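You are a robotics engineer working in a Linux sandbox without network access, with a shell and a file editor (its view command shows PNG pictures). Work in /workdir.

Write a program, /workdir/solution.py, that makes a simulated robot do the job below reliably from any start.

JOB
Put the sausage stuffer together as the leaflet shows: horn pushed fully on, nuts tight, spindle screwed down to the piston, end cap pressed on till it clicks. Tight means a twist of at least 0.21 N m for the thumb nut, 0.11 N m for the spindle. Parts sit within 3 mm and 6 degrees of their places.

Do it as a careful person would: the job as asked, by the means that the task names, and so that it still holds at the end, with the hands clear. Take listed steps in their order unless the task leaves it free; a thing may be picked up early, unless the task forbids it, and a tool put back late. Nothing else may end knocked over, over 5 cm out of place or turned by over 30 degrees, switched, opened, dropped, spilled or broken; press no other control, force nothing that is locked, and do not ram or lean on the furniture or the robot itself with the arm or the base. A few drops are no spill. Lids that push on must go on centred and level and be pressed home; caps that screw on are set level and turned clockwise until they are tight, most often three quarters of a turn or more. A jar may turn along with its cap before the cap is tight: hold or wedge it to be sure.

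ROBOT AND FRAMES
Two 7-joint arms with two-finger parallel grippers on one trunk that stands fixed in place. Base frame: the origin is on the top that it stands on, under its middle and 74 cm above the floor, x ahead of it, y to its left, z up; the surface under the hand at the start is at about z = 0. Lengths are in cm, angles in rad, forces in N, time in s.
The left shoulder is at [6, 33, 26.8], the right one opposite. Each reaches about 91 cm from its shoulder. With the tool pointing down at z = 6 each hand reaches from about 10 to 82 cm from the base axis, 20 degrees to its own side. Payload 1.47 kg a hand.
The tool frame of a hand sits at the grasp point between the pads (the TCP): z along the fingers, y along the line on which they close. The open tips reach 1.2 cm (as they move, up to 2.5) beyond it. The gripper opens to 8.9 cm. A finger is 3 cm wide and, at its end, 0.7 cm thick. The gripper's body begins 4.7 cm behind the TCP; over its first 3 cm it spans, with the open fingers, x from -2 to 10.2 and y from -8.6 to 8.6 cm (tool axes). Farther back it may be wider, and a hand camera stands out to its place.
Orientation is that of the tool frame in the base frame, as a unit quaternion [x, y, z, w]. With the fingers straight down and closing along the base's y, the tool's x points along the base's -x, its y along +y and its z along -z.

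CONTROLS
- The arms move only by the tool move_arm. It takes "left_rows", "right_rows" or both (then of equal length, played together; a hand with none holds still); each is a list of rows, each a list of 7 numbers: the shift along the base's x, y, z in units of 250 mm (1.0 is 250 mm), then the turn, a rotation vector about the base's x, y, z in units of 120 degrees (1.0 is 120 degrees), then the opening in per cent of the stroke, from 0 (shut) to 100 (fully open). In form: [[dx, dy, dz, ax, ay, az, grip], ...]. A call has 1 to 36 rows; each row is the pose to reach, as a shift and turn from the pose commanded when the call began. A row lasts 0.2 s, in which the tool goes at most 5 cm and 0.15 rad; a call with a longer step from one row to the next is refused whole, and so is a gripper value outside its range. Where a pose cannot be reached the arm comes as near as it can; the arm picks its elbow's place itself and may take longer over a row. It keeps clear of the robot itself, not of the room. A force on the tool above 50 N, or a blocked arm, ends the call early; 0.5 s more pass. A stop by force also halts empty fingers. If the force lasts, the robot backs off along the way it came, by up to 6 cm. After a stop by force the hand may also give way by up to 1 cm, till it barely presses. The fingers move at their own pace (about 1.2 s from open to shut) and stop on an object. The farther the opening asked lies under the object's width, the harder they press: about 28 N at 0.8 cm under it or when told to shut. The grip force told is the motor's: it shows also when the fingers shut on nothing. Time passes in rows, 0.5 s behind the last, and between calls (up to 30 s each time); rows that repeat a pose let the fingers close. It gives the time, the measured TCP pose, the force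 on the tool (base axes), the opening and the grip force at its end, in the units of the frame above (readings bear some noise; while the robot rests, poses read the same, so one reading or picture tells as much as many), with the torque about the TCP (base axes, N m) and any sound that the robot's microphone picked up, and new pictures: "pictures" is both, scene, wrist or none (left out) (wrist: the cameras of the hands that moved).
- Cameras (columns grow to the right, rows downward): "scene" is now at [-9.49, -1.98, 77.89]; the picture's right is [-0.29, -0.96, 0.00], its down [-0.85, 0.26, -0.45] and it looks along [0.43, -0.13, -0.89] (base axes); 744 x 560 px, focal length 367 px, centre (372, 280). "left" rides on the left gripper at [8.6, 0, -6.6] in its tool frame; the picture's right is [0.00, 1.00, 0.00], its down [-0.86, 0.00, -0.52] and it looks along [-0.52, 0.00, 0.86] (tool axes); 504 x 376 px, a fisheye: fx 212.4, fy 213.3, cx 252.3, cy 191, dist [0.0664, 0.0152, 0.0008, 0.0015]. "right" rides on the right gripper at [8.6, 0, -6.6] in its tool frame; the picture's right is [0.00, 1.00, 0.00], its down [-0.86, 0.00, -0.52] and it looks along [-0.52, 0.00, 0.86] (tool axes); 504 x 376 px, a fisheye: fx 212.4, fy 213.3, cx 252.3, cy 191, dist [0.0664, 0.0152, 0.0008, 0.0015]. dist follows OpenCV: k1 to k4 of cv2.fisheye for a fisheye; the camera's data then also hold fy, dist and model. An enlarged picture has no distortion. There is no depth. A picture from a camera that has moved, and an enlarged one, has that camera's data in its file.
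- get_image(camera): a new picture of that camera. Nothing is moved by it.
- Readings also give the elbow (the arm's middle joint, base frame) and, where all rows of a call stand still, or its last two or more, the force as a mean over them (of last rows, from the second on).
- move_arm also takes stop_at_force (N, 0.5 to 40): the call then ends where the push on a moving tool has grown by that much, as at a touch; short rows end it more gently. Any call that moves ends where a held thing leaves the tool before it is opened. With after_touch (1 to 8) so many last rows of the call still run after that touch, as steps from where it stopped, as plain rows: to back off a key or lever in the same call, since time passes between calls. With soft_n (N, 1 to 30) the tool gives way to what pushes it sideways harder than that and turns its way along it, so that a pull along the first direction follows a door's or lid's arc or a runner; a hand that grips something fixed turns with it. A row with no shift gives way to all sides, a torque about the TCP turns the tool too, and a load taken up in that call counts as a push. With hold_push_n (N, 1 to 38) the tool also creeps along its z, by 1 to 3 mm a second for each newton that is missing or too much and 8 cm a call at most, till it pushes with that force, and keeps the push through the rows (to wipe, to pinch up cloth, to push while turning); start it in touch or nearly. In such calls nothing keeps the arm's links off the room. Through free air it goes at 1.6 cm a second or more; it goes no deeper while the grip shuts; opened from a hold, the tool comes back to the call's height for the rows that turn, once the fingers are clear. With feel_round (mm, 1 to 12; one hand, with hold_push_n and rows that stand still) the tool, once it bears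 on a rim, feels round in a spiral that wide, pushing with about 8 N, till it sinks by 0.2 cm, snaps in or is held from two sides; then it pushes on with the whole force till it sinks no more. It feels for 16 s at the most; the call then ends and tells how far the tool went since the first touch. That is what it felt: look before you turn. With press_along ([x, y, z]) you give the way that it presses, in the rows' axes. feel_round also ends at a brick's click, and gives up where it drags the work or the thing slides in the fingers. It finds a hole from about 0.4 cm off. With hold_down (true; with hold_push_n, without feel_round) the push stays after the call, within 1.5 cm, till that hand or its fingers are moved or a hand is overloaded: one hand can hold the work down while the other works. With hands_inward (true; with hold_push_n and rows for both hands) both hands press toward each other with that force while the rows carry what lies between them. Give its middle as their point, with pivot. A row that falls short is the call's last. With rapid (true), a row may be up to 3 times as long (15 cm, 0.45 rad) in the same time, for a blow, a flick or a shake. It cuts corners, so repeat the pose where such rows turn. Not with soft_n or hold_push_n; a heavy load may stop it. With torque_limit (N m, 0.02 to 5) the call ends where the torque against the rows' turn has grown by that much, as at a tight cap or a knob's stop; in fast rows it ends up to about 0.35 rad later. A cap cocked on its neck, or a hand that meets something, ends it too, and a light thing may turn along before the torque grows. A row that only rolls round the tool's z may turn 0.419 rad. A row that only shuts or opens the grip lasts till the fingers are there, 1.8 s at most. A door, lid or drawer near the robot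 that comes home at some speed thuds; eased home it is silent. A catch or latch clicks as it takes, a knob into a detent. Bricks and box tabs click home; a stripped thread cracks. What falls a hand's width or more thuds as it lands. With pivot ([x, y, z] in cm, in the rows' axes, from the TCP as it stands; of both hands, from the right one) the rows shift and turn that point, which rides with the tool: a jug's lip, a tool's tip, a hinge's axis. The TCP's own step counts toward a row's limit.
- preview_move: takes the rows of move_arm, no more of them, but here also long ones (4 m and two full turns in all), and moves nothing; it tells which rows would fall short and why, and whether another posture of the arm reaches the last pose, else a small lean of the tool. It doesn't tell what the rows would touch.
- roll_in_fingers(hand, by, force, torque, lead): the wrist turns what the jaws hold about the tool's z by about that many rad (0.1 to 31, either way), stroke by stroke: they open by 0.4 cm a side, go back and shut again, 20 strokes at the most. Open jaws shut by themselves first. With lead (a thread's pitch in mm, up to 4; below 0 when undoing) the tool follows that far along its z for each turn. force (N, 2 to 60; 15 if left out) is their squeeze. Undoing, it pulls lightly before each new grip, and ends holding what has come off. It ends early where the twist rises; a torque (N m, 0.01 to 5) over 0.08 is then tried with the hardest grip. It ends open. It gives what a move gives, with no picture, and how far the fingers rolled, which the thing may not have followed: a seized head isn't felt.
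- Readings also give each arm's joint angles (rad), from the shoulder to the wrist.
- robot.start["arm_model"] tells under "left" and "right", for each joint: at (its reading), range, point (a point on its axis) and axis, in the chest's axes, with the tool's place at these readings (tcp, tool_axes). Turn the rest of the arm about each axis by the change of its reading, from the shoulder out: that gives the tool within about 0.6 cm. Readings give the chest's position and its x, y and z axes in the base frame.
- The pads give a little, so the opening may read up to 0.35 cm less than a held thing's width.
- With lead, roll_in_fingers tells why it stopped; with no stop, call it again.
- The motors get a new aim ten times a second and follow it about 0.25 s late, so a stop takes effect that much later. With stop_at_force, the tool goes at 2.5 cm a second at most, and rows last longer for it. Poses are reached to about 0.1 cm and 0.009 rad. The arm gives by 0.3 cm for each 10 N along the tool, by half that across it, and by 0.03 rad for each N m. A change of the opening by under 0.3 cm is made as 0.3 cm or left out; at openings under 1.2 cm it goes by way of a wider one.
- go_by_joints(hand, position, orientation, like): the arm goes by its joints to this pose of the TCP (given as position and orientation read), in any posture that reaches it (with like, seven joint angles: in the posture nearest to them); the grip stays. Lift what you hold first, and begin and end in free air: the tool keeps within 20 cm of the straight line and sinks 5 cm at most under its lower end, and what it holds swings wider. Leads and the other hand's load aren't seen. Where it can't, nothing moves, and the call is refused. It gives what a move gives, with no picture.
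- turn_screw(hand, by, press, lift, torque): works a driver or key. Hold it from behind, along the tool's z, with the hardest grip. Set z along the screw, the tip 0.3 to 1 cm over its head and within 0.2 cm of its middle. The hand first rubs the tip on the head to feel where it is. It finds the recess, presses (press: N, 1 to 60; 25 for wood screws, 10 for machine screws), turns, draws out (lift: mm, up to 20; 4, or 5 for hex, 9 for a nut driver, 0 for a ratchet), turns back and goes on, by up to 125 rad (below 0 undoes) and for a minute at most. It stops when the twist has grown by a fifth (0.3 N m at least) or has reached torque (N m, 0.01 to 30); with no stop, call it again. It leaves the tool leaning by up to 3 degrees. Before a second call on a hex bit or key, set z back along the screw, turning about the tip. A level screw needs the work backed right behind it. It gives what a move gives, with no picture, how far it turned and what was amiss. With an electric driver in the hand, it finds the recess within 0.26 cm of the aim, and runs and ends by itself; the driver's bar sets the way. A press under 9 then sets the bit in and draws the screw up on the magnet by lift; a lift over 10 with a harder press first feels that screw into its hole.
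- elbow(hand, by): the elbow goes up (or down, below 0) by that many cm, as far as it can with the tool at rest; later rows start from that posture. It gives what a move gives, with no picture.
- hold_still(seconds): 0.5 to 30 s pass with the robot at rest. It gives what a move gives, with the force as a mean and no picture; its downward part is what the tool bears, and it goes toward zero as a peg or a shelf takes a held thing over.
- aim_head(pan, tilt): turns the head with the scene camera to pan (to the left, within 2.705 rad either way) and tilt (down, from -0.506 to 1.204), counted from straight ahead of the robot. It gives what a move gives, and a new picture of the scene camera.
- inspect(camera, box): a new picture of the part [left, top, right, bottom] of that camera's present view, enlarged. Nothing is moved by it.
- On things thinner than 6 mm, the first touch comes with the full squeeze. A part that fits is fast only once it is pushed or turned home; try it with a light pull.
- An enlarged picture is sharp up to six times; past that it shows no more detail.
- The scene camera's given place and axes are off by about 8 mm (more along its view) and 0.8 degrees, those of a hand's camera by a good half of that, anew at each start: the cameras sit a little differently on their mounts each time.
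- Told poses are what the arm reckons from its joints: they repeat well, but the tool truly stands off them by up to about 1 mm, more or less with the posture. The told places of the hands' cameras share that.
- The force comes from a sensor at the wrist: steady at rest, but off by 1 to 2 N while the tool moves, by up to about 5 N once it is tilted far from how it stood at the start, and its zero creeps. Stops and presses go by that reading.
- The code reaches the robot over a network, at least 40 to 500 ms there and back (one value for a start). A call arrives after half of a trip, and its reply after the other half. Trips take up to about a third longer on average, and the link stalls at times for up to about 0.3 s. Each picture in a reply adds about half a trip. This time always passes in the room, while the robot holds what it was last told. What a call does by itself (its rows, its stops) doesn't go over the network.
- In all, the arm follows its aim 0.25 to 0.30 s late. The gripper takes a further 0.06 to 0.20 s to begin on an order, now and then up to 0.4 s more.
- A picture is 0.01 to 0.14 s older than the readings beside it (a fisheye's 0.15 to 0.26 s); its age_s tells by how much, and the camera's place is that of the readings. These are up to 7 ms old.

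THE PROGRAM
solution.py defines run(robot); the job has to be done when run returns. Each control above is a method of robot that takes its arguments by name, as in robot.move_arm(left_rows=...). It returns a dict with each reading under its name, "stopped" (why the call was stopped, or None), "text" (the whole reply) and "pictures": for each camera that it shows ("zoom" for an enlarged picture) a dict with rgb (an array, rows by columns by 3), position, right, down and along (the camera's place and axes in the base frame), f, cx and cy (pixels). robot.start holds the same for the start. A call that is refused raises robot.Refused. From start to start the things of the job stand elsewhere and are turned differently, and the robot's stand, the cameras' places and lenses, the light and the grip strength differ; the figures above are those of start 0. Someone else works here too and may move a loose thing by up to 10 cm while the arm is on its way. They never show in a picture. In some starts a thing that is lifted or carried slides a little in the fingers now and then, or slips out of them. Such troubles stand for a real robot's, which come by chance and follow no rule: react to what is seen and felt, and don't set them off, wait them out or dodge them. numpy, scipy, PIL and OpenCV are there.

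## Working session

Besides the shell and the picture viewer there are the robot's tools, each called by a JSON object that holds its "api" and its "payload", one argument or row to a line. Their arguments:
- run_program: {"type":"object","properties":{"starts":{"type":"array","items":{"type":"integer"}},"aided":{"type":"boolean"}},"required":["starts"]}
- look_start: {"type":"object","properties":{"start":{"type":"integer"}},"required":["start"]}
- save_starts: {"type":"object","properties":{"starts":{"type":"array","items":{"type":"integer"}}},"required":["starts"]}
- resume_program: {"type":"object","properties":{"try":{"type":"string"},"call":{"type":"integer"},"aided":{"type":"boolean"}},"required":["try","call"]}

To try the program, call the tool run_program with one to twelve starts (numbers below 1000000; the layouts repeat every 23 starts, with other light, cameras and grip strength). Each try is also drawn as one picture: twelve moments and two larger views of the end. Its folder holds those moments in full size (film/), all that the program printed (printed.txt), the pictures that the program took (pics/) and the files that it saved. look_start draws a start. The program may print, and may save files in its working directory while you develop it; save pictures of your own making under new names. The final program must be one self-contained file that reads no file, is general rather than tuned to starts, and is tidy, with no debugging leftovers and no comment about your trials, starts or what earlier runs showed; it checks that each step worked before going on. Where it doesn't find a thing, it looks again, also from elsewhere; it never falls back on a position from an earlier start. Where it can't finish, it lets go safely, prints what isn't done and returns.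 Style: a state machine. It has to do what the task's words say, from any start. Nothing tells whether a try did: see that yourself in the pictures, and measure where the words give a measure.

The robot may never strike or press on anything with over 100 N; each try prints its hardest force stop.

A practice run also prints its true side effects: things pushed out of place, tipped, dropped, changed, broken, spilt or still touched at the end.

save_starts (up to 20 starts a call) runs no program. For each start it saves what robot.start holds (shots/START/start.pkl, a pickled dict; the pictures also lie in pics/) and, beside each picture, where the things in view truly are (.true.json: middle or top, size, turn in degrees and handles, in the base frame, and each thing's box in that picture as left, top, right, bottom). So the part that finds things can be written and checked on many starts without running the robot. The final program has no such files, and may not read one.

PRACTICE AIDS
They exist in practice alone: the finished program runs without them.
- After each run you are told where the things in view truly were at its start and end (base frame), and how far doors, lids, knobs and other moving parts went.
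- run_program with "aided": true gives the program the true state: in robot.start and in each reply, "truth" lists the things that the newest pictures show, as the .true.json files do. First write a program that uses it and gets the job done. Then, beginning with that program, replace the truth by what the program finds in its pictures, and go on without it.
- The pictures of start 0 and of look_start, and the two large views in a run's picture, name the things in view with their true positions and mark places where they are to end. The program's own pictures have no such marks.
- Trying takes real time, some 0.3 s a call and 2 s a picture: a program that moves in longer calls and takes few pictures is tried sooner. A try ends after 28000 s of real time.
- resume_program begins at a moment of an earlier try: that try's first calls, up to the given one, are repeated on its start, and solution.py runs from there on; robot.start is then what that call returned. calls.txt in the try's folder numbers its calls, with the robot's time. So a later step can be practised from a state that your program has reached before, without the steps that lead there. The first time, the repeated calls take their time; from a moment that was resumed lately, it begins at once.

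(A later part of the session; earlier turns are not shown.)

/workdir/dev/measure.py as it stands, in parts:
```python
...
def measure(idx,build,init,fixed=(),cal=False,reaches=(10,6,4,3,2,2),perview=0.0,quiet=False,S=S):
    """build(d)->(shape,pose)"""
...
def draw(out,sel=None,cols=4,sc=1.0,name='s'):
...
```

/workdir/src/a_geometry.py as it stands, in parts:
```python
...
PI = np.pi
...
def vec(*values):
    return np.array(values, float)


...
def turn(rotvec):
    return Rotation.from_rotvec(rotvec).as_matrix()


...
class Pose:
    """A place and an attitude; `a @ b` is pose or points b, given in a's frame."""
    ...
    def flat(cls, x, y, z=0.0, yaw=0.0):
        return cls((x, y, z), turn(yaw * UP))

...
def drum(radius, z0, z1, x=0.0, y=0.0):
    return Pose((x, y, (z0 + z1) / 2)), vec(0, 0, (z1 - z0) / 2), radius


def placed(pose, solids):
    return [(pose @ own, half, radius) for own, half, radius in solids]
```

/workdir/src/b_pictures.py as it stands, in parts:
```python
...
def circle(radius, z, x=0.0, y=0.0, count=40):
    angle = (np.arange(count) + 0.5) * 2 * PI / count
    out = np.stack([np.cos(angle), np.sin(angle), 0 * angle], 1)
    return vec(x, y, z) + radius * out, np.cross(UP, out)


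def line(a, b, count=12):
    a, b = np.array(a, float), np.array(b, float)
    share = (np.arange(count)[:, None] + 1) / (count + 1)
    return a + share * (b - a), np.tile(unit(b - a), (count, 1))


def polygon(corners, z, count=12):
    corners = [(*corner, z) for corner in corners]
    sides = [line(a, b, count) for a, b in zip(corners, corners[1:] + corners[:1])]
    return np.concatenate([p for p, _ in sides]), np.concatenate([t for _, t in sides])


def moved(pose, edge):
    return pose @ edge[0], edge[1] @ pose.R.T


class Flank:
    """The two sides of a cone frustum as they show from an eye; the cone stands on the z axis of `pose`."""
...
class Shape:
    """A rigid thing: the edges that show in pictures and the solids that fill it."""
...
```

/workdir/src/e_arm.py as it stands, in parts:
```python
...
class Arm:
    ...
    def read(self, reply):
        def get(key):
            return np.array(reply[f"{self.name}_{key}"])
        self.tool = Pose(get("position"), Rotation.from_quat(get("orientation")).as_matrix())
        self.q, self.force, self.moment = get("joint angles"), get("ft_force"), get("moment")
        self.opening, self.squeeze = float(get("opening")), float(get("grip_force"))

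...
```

View /workdir/pics/s.png

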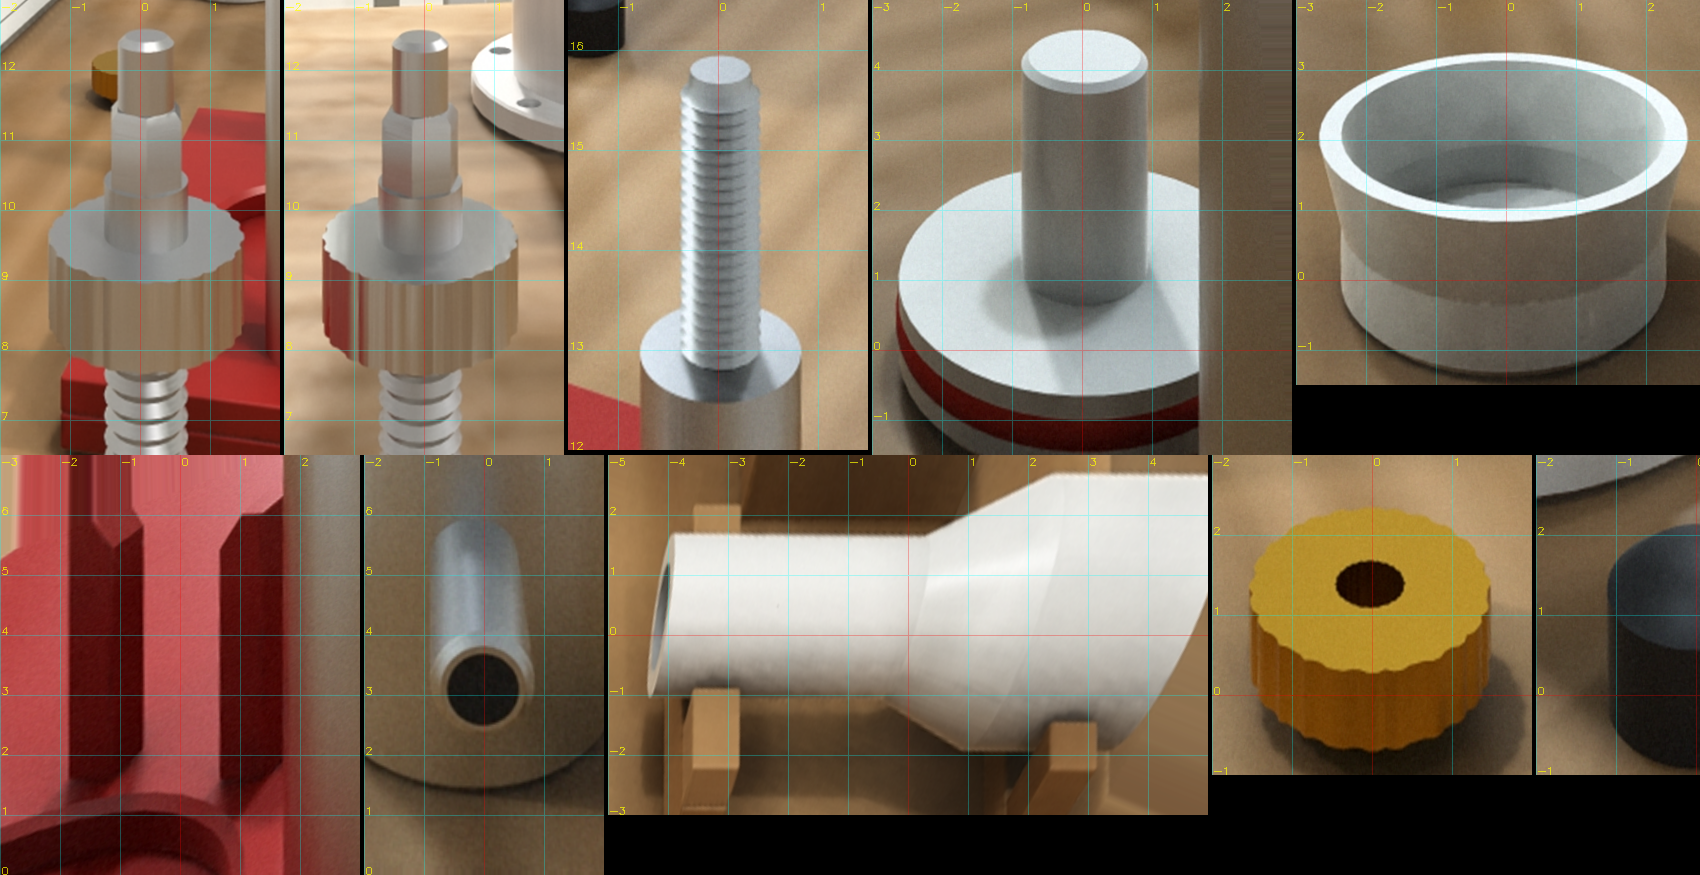

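```bash
cd /workdir; cat > dev/m3.py <<'E'
exec(open('/workdir/dev/measure.py').read())
Z=0.11
def P(d): return Pose.flat(d['x'],d['y'],Z,d.get('a',0))
outs=[]
def go(name,idx,f,I,fixed='',sel=0,reaches=(14,8,5,3,2,2)):
    print(name,end=' '); o=measure(idx,lambda d:(f(d),P(d)),I,fixed=fixed.split(),reaches=reaches,perview=.02); 
    draw(o,[sel],cols=1,name='t'); outs.append(cv2.imread('pics/t.png')); return o
ALONG=lambda z: Pose((0,0,z),turn(vec(PI/2,0,0)))   # its z runs along -y
def barrel(d):
    sp=ALONG(d['sz'])
    return Shape([circle(d['ro'],d['top']),circle(d['ri'],d['top']),circle(d['rc'],d['zc']),Flank(d['ro'],1,d['ro'],9),
      Flank(d['sr'],3.3,d['sr'],d['sl']-.3,sp),moved(sp,circle(d['hr'],d['sl'],count=20))],[drum(2.97,0,9.7)]+placed(sp,[drum(.77,0,d['sl']-.05)]))
go('barrel',range(13,18),barrel,dict(x=27.7,y=-15,a=np.radians(-8),ro=3,top=10,ri=2.85,rc=2.7,zc=9.85,sz=4.4,sr=.8,sl=6.4,hr=.55),sel=1)
go('piston',[18,20,21],lambda d:Shape([circle(d['r'],d['h']),circle(d['rt'],d['top'],count=24),Flank(d['rs'],1.6,d['rs'],4)],[drum(2.6,0,d['h']-.02),drum(.87,0,4.1)]),dict(x=17.9,y=-11.7,r=2.65,h=1.1,rt=.8,top=4.2,rs=.9))
go('dish',range(22,26),lambda d:Shape([circle(d['r'],d['h']),circle(d['ri'],d['h']),Flank(d['rb'],.1,d['rb'],.7)],[drum(2.2,0,2.1)]),dict(x=39.4,y=-23.7,r=2.6,h=2.2,ri=2.3,rb=2.3))
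go('bar',range(26,29),lambda d:Shape([polygon([(-d['l'],-d['w']),(d['l'],-d['w']),(d['l'],d['w']),(-d['l'],d['w'])],d['h']),circle(d['rm'],d['h'],count=16)]+[circle(d['re'],d['h'],s*5.8,count=16) for s in(-1,1)],[]),dict(x=36.3,y=-41.8,a=np.radians(-88),l=7.5,w=1.6,h=1.2,rm=.7,re=.55),reaches=(6,4,3,2,2))
go('nut',range(29,32),lambda d:Shape([circle(d['r'],d['h'],count=97),circle(d['ri'],d['h'],count=24)],[]),dict(x=41.6,y=-9.2,r=1.47,h=1.4,ri=.42),reaches=(14,8,5,4))
go('ring',range(57,60),lambda d:Shape([circle(d['r'],d['h']),circle(d['ri'],d['h'],count=24)],[]),dict(x=44.4,y=37.6,r=1.3,h=.8,ri=.64))
def hexa(r,a): return [(r*np.cos(a+k*PI/3),r*np.sin(a+k*PI/3)) for k in range(6)]
def crank(d):
    L=d['L']
    return Shape([circle(d['r'],d['h']),polygon(hexa(d['hx'],d['ha']),d['h'],4),line((1.3,d['w'],d['t']),(5.3,d['w'],d['t'])),line((1.3,-d['w'],d['t']),(5.3,-d['w'],d['t'])),
       Flank(d['k0'],.8,d['k1'],3.8,Pose((L,0,0))),circle(d['kt'],d['kh'],L,0,16),circle(d['k1'],d['kz'],L,0,24)],[drum(1.1,0,.9),drum(.75,0,4.2,L),drum(.95,3,4,L)])
go('crank',range(53,57),crank,dict(x=49.8+3.3,y=28.9+.23,a=np.radians(-176),L=6.7,r=1.15,h=1.0,hx=.56,ha=0,w=.6,t=.5,k0=.75,k1=1.0,kt=.7,kh=4.4,kz=4.0),sel=1,reaches=(25,14,8,5,3,2,2))
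def horn(d):
    ax=Pose((0,0,d['z']),turn(vec(PI/2,0,0)))
    return Shape([Flank(d['r0'],-4,d['r0'],d['a0'],ax),Flank(d['r0'],d['a0'],d['r1'],d['a1'],ax),Flank(d['r1'],d['a1'],d['r2'],4.1,ax),moved(ax,circle(d['r0'],-d['e'])),moved(ax,circle(d['r2'],d['e'])),moved(ax,circle(d['ri'],-d['e']))],
      placed(ax,[drum(1.22,-4.07,-1.7),drum(.68,-4,4.07)]))
go('horn',[39,40,41,42,49,50,51,52],horn,dict(x=34.4,y=27.5,a=np.radians(-79),z=2.65,r0=1.25,a0=-1.6,r1=.75,a1=0,r2=.7,e=4.1,ri=1.0),sel=5)
def spindle(d):
    return Shape([circle(d['r'],d['h'],count=97),Flank(d['rp'],11.5,d['rp'],12.2),circle(d['rt'],d['top'],count=16),Flank(d['rr'],9.7,d['rr'],10.3),polygon(hexa(d['hx'],d['a']*0+d['ha']),d['hz'],4)],[drum(1.3,8.4,9.58),drum(.57,0,10.38),drum(.45,0,11.3),drum(.38,0,12.3)])
go('spindle',range(44,49),spindle,dict(x=35.6,y=21.1,a=np.radians(-79),r=1.37,h=9.6,rp=.4,rt=.28,top=12.4,rr=.6,hx=.52,ha=0,hz=11.4),fixed='a',reaches=(14,8,5,4,3))
cv2.imwrite('pics/s.png',np.vstack([np.hstack((outs+[outs[0]*0])[i:i+5]) for i in (0,5)]))
E
time python3 dev/m3.py
```

```text
barrel {'x': 27.724, 'y': -14.937, 'a': -0.155, 'ro': 2.955, 'top': 10.129, 'ri': 2.822, 'rc': 2.772, 'zc': 9.945, 'sz': 4.154, 'sr': 0.759, 'sl': 6.183, 'hr': 0.436} med 0.83 inl 0.5
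per view [0.003 0.003 0.008]
piston {'x': 17.891, 'y': -11.663, 'r': 2.635, 'h': 1.146, 'rt': 0.801, 'top': 4.149, 'rs': 0.896} med 0.16 inl 0.82
per view [0.007 0.007 0.005]
dish {'x': 39.363, 'y': -23.713, 'r': 2.608, 'h': 2.17, 'ri': 2.299, 'rb': 2.307} med 0.15 inl 0.93
per view [0.01  0.008 0.008]
bar {'x': 36.235, 'y': -41.797, 'a': -1.543, 'l': 7.509, 'w': 1.587, 'h': 1.114, 'rm': 0.621, 're': 0.429} med 0.37 inl 0.74
per view [0.002 0.009 0.006]
nut {'x': 41.582, 'y': -9.197, 'r': 1.495, 'h': 1.345, 'ri': 0.427} med 0.62 inl 0.65
per view [0.011 0.004 0.005]
ring {'x': 44.401, 'y': 37.549, 'r': 1.3, 'h': 0.826, 'ri': 0.643} med 0.08 inl 1.0
per view [0.017 0.003 0.01 ]
crank {'x': 52.868, 'y': 29.032, 'a': -3.08, 'L': 6.402, 'r': 1.3, 'h': 1.011, 'hx': 0.611, 'ha': 0.001, 'w': 0.689, 't': 0.643, 'k0': 0.929, 'k1': 1.151, 'kt': 0.801, 'kh': 4.402, 'kz': 3.996} med 0.11 inl 0.9
per view [0.009 0.014 0.011]
horn {'x': 34.365, 'y': 27.409, 'a': -1.373, 'z': 2.668, 'r0': 1.3, 'a0': -1.58, 'r1': 0.777, 'a1': 0.098, 'r2': 0.775, 'e': 4.103, 'ri': 1.296} med 0.15 inl 0.9
per view [0.01  0.013 0.011]
spindle {'x': 35.537, 'y': 21.041, 'r': 1.389, 'h': 9.555, 'rp': 0.401, 'rt': 0.3, 'top': 12.399, 'rr': 0.601, 'hx': 0.475, 'ha': 0.016, 'hz': 11.397} med 0.39 inl 0.77
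per view [0.009 0.017 0.012]
real	0m2.405s
user	0m3.603s
sys	0m0.098s
```

View /workdir/pics/s.png

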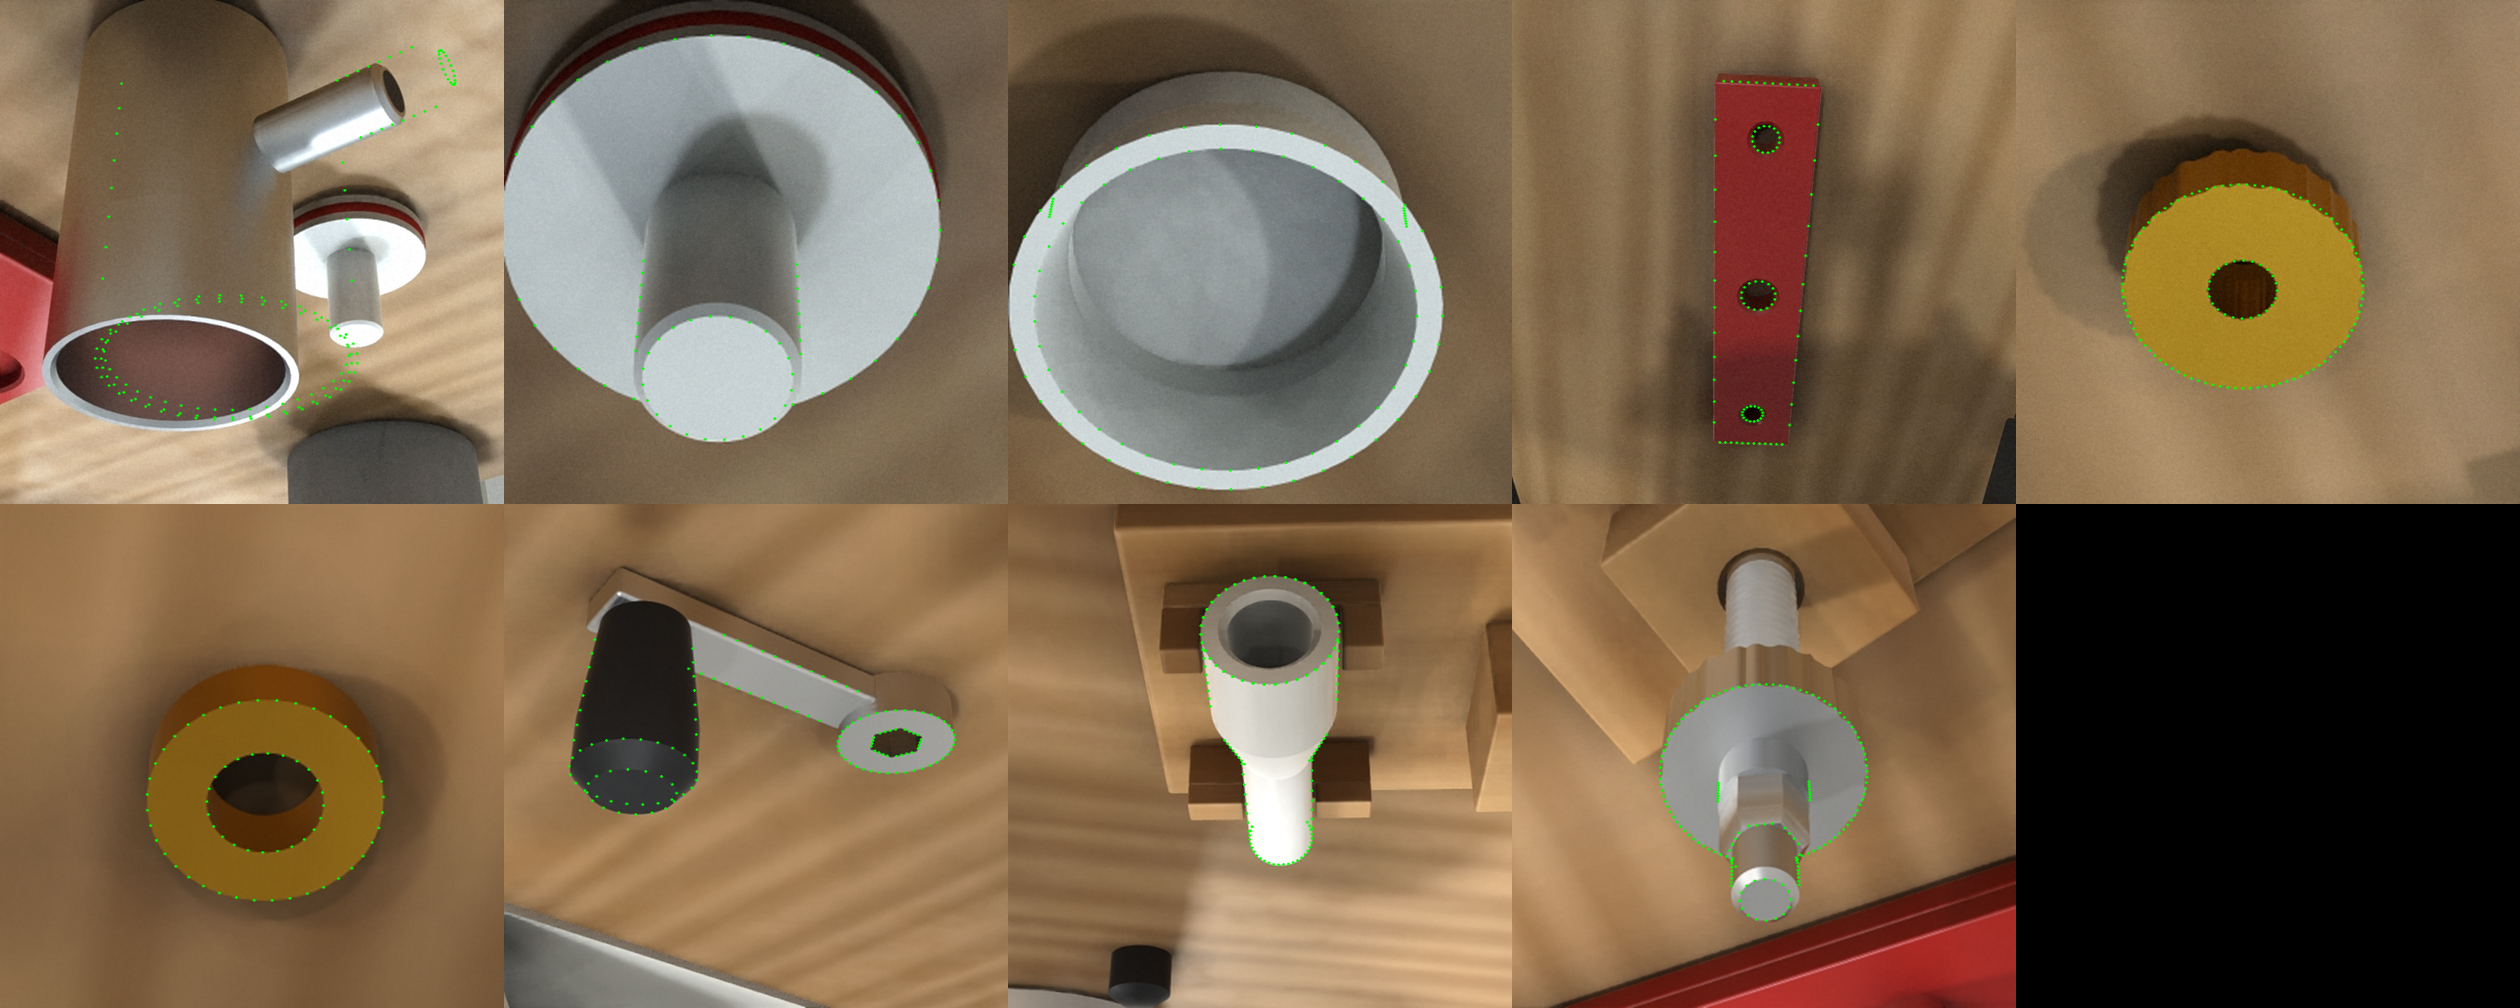

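```bash
cd /workdir; ls; ls src dev; wc -l src/*.py dev/*.py
```

```text
dev
pics
runs
shots
solution.py
src
start0
tab.py
tab.txt
dev:
aid.py
e1.py
e2.py
e3.py
e4.py
kin_test.py
m0.py
m1.py
m2.py
m3.py
measure.py
mount4.pkl
pk.py
sheet.py
show_axes.py
show_balls.py
truth.py
xlib.py

src:
a_geometry.py
b_pictures.py
d_kinematics.py
e_arm.py
  112 src/a_geometry.py
  153 src/b_pictures.py
  115 src/d_kinematics.py
  148 src/e_arm.py
   33 dev/aid.py
   22 dev/e1.py
   30 dev/e2.py
   19 dev/e3.py
   39 dev/e4.py
   25 dev/kin_test.py
    3 dev/m0.py
   18 dev/m1.py
   15 dev/m2.py
   33 dev/m3.py
   54 dev/measure.py
   13 dev/pk.py
   12 dev/sheet.py
   18 dev/show_axes.py
   14 dev/show_balls.py
    7 dev/truth.py
  100 dev/xlib.py
  983 total
```

```bash
cd /workdir; cat src/a_geometry.py src/b_pictures.py
```

```text
import numpy as np
import cv2
from scipy.spatial.transform import Rotation

PI = np.pi
UP = np.array([0.0, 0.0, 1.0])
HANDS = ("left", "right")


# ------------------------------------------------------------------ geometry

def vec(*values):
    return np.array(values, float)


def unit(v):
    return v / np.maximum(np.linalg.norm(v, axis=-1, keepdims=True), 1e-12)


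def wrap(angle, period=2 * PI):
    return (angle + period / 2) % period - period / 2


def turn(rotvec):
    return Rotation.from_rotvec(rotvec).as_matrix()


def turn_of(matrix):
    return Rotation.from_matrix(matrix).as_rotvec()


def heading(angle):
    return vec(np.cos(angle), np.sin(angle), 0)


class Pose:
    """A place and an attitude; `a @ b` is pose or points b, given in a's frame."""

    def __init__(self, p=(0, 0, 0), R=None):
        self.p = np.array(p, float)
        self.R = np.eye(3) if R is None else R

    @classmethod
    def flat(cls, x, y, z=0.0, yaw=0.0):
        return cls((x, y, z), turn(yaw * UP))

    def __matmul__(self, other):
        if isinstance(other, Pose):
            return Pose(self.p + self.R @ other.p, self.R @ other.R)
        return np.asarray(other, float) @ self.R.T + self.p

    def inverse(self):
        return Pose(-self.R.T @ self.p, self.R.T)

    def shifted(self, shift):
        return Pose(self.p + shift, self.R)

    def nudged(self, step):
        """Shifted by step[:3] and turned by step[3:], both in its own axes."""
        return self @ Pose(step[:3], turn(step[3:]))

    @property
    def yaw(self):
        return np.arctan2(self.R[1, 0] - self.R[0, 1], self.R[0, 0] + self.R[1, 1])

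    @property
    def tilt(self):
        return np.arccos(np.clip(self.R[2, 2], -1, 1))


def tool_down(p, yaw, lean=0.0):
    """Fingers down, camera looking toward `yaw`; `lean` swings the fingers that way."""
    return Pose(p, turn(yaw * UP) @ turn(vec(0, -lean, 0)) @ np.diag([-1.0, 1.0, -1.0]))


def tool_yaw(tool):
    return np.arctan2(-tool.R[0, 1], tool.R[1, 1])


class Solids:
    """Upright boxes and cylinders, each in a pose, that tell their distance to points."""

    def __init__(self, items):
        self.items = list(items)
        self.centre = np.array([pose.p for pose, _, _ in self.items]).reshape(-1, 3)
        self.axes = np.array([pose.R for pose, _, _ in self.items]).reshape(-1, 3, 3)
        self.half = np.array([half for _, half, _ in self.items], float).reshape(-1, 3)
        self.radius = np.array([radius for _, _, radius in self.items], float)

    def distance(self, points):
        best = np.full(points.shape[:-1], 99.0)
        for centre, axes, half, radius in zip(self.centre, self.axes, self.half, self.radius):
            q = np.abs((points - centre) @ axes) - half
            x, y, z = q[..., 0], q[..., 1], q[..., 2]
            side = np.hypot(np.maximum(x, 0), np.maximum(y, 0)) + np.minimum(np.maximum(x, y), 0) - radius
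            gap = np.hypot(np.maximum(side, 0), np.maximum(z, 0)) + np.minimum(np.maximum(side, z), 0)
            best = np.minimum(best, gap)
        return best


def box(x, y, z):
    """A solid spanning these (low, high) ranges."""
    spans = np.array([x, y, z], float)
    return Pose(spans.mean(1)), (spans[:, 1] - spans[:, 0]) / 2, 0.0


def drum(radius, z0, z1, x=0.0, y=0.0):
    return Pose((x, y, (z0 + z1) / 2)), vec(0, 0, (z1 - z0) / 2), radius


def placed(pose, solids):
    return [(pose @ own, half, radius) for own, half, radius in solids]


# ------------------------------------------------------------------ pictures

class Picture:
    """An undistorted picture and its camera; `mount` corrects the camera's told pose."""

    def __init__(self, data, mount=np.zeros(6)):
        self.rgb = np.asarray(data["rgb"], np.float32)
        axes = np.array([data["right"], data["down"], data["along"]], float).T
        self.told = Pose(data["position"], turn(turn_of(axes)))
        self.camera = self.told.nudged(mount)
        self.f = data["f"]
        self.centre = vec(data["cx"], data["cy"]) - 0.5
        self.size = vec(self.rgb.shape[1], self.rgb.shape[0])
        self.smooth = cv2.GaussianBlur(self.rgb, (0, 0), 0.8)
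        self.faint = 5.0

    def project(self, points, camera=None):
        camera = camera or self.camera
        local = (points - camera.p) @ camera.R
        return self.centre + self.f * local[..., :2] / np.maximum(local[..., 2:], 1e-3)

    def inside(self, pixels, margin=2):
        return np.all((pixels >= margin) & (pixels < self.size - 1 - margin), -1)

    def on_level(self, pixels, z):
        rays = np.concatenate([(pixels - self.centre) / self.f, np.ones_like(pixels[..., :1])], -1) @ self.camera.R.T
        return self.camera.p + rays * ((z - self.camera.p[2]) / rays[..., 2:])

    def scale(self, point):
        """Pixels to the centimetre at a point."""
        return self.f / ((point - self.camera.p) @ self.camera.R[:, 2])


def sample(image, pixels):
    flat = np.asarray(pixels, np.float32).reshape(-1, 2)
    rows = -(-len(flat) // 1024)
    grid = np.resize(flat, (rows, 1024, 2))
    values = cv2.remap(image, grid, None, cv2.INTER_LINEAR, borderMode=cv2.BORDER_REPLICATE)
    return values.reshape((-1,) + image.shape[2:])[:len(flat)].reshape(pixels.shape[:-1] + image.shape[2:])


def lens_pixels(lens, local):
    """Pixels of points (in camera axes) in a camera's own, unenlarged view."""
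    out = np.maximum(np.hypot(local[:, 0], local[:, 1]), 1e-9)
    angle = np.arctan2(out, local[:, 2])
    if lens.get("model") == "fisheye":
        radius = angle * (1 + sum(k * angle ** (2 * i + 2) for i, k in enumerate(lens["dist"])))
    else:
        radius = np.tan(np.minimum(angle, 1.5))
    return vec(lens["cx"], lens["cy"]) + vec(lens["f"], lens.get("fy", lens["f"])) * local[:, :2] * (radius / out)[:, None]


# ------------------------------------------------------- outlines and fitting

def circle(radius, z, x=0.0, y=0.0, count=40):
    angle = (np.arange(count) + 0.5) * 2 * PI / count
    out = np.stack([np.cos(angle), np.sin(angle), 0 * angle], 1)
    return vec(x, y, z) + radius * out, np.cross(UP, out)


def line(a, b, count=12):
    a, b = np.array(a, float), np.array(b, float)
    share = (np.arange(count)[:, None] + 1) / (count + 1)
    return a + share * (b - a), np.tile(unit(b - a), (count, 1))


def polygon(corners, z, count=12):
    corners = [(*corner, z) for corner in corners]
    sides = [line(a, b, count) for a, b in zip(corners, corners[1:] + corners[:1])]
    return np.concatenate([p for p, _ in sides]), np.concatenate([t for _, t in sides])


def moved(pose, edge):
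    return pose @ edge[0], edge[1] @ pose.R.T


class Flank:
    """The two sides of a cone frustum as they show from an eye; the cone stands on the z axis of `pose`."""

    def __init__(self, r0, z0, r1, z1, pose=Pose(), count=8):
        self.r0, self.z0, self.r1, self.z1, self.pose, self.count = r0, z0, r1, z1, pose, count

    def edge(self, eye):
        eye = self.pose.inverse() @ eye
        radius_at_eye = self.r0 + (self.r1 - self.r0) * (eye[2] - self.z0) / (self.z1 - self.z0)
        spread = np.arccos(np.clip(radius_at_eye / max(np.hypot(*eye[:2]), 1e-6), -1, 1))
        outs = [heading(np.arctan2(eye[1], eye[0]) + side * spread) for side in (-1, 1)]
        sides = [line(out * self.r0 + self.z0 * UP, out * self.r1 + self.z1 * UP, self.count) for out in outs]
        return moved(self.pose, [np.concatenate(both) for both in zip(*sides)])


class Shape:
    """A rigid thing: the edges that show in pictures and the solids that fill it."""

    def __init__(self, edges, solids):
        self.edges, self.solids = edges, solids

    def outline(self, eye):
        edges = [edge.edge(eye) if isinstance(edge, Flank) else edge for edge in self.edges]
        return np.concatenate([p for p, _ in edges]), np.concatenate([t for _, t in edges])

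    def bounds(self, margin=0.0):
        """Corners of the box round its edges."""
        points = self.outline(vec(30, 20, 50))[0]
        low, high = points.min(0) - margin, points.max(0) + margin
        return np.array([(x, y, z) for x in (low[0], high[0]) for y in (low[1], high[1]) for z in (low[2], high[2])])


RAY_STEPS = np.r_[0.12, 0.25, 0.45, np.arange(0.7, 6, 0.35), np.arange(6, 24, 0.6)]


def hidden(points, eye, solids):
    """Which points lie behind a solid, as seen from the eye."""
    to_eye = eye - points
    steps = np.minimum(RAY_STEPS, np.linalg.norm(to_eye, axis=1)[:, None] - 1.0)
    return Solids(solids).distance(points[:, None] + steps[..., None] * unit(to_eye)[:, None]).min(1) < -0.03


def visible_outline(picture, shape, pose, screens=(), camera=None):
    """Points and tangents (in the shape's frame) of the edges that a picture should show."""
    camera = camera or picture.camera
    points, tangents = shape.outline(pose.inverse() @ camera.p)
    world = pose @ points
    shown = picture.inside(picture.project(world, camera), 4)
    shown &= ~hidden(world, camera.p, placed(pose, shape.solids) + list(screens))
    return points[shown], tangents[shown]


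def across(picture, pose, points, tangents, camera=None):
    """Pixels of edge points and the unit directions across the edges there."""
    pixels = picture.project(pose @ points, camera)
    along = unit(picture.project(pose @ (points + 0.01 * tangents), camera) - pixels)
    return pixels, along[:, ::-1] * vec(-1, 1)


def find_edges(picture, pixels, normals, reach):
    """Offsets along the normals to the clearest step of colour within reach, and how clear it is (0 to 1)."""
    offsets = np.arange(-reach - 1.5, reach + 1.6, 0.5)
    along = normals[:, ::-1] * vec(1, -1)
    grid = (pixels[:, None, None] + offsets[:, None, None] * normals[:, None, None]
            + np.linspace(-3, 3, 5)[:, None] * along[:, None, None])
    profile = sample(picture.smooth, grid).mean(2)
    slope = np.linalg.norm(profile[:, 4:] - profile[:, :-4], axis=-1) / 2
    offsets = offsets[3:-3]
    before, here, after = slope[:, :-2], slope[:, 1:-1], slope[:, 2:]
    peaks = np.where((here >= before) & (here > after), np.sqrt(here) * np.exp(-0.5 * (offsets / reach) ** 2), 0)
    rows, best = np.arange(len(pixels)), peaks.argmax(1)
    before, here, after = before[rows, best], here[rows, best], after[rows, best]
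    shift = 0.25 * (before - after) / np.minimum(before - 2 * here + after, -1e-6)
    clarity = here ** 2 / (here ** 2 + picture.faint ** 2) * (peaks[rows, best] > 0)
    return offsets[best] + np.clip(shift, -0.5, 0.5), clarity
```

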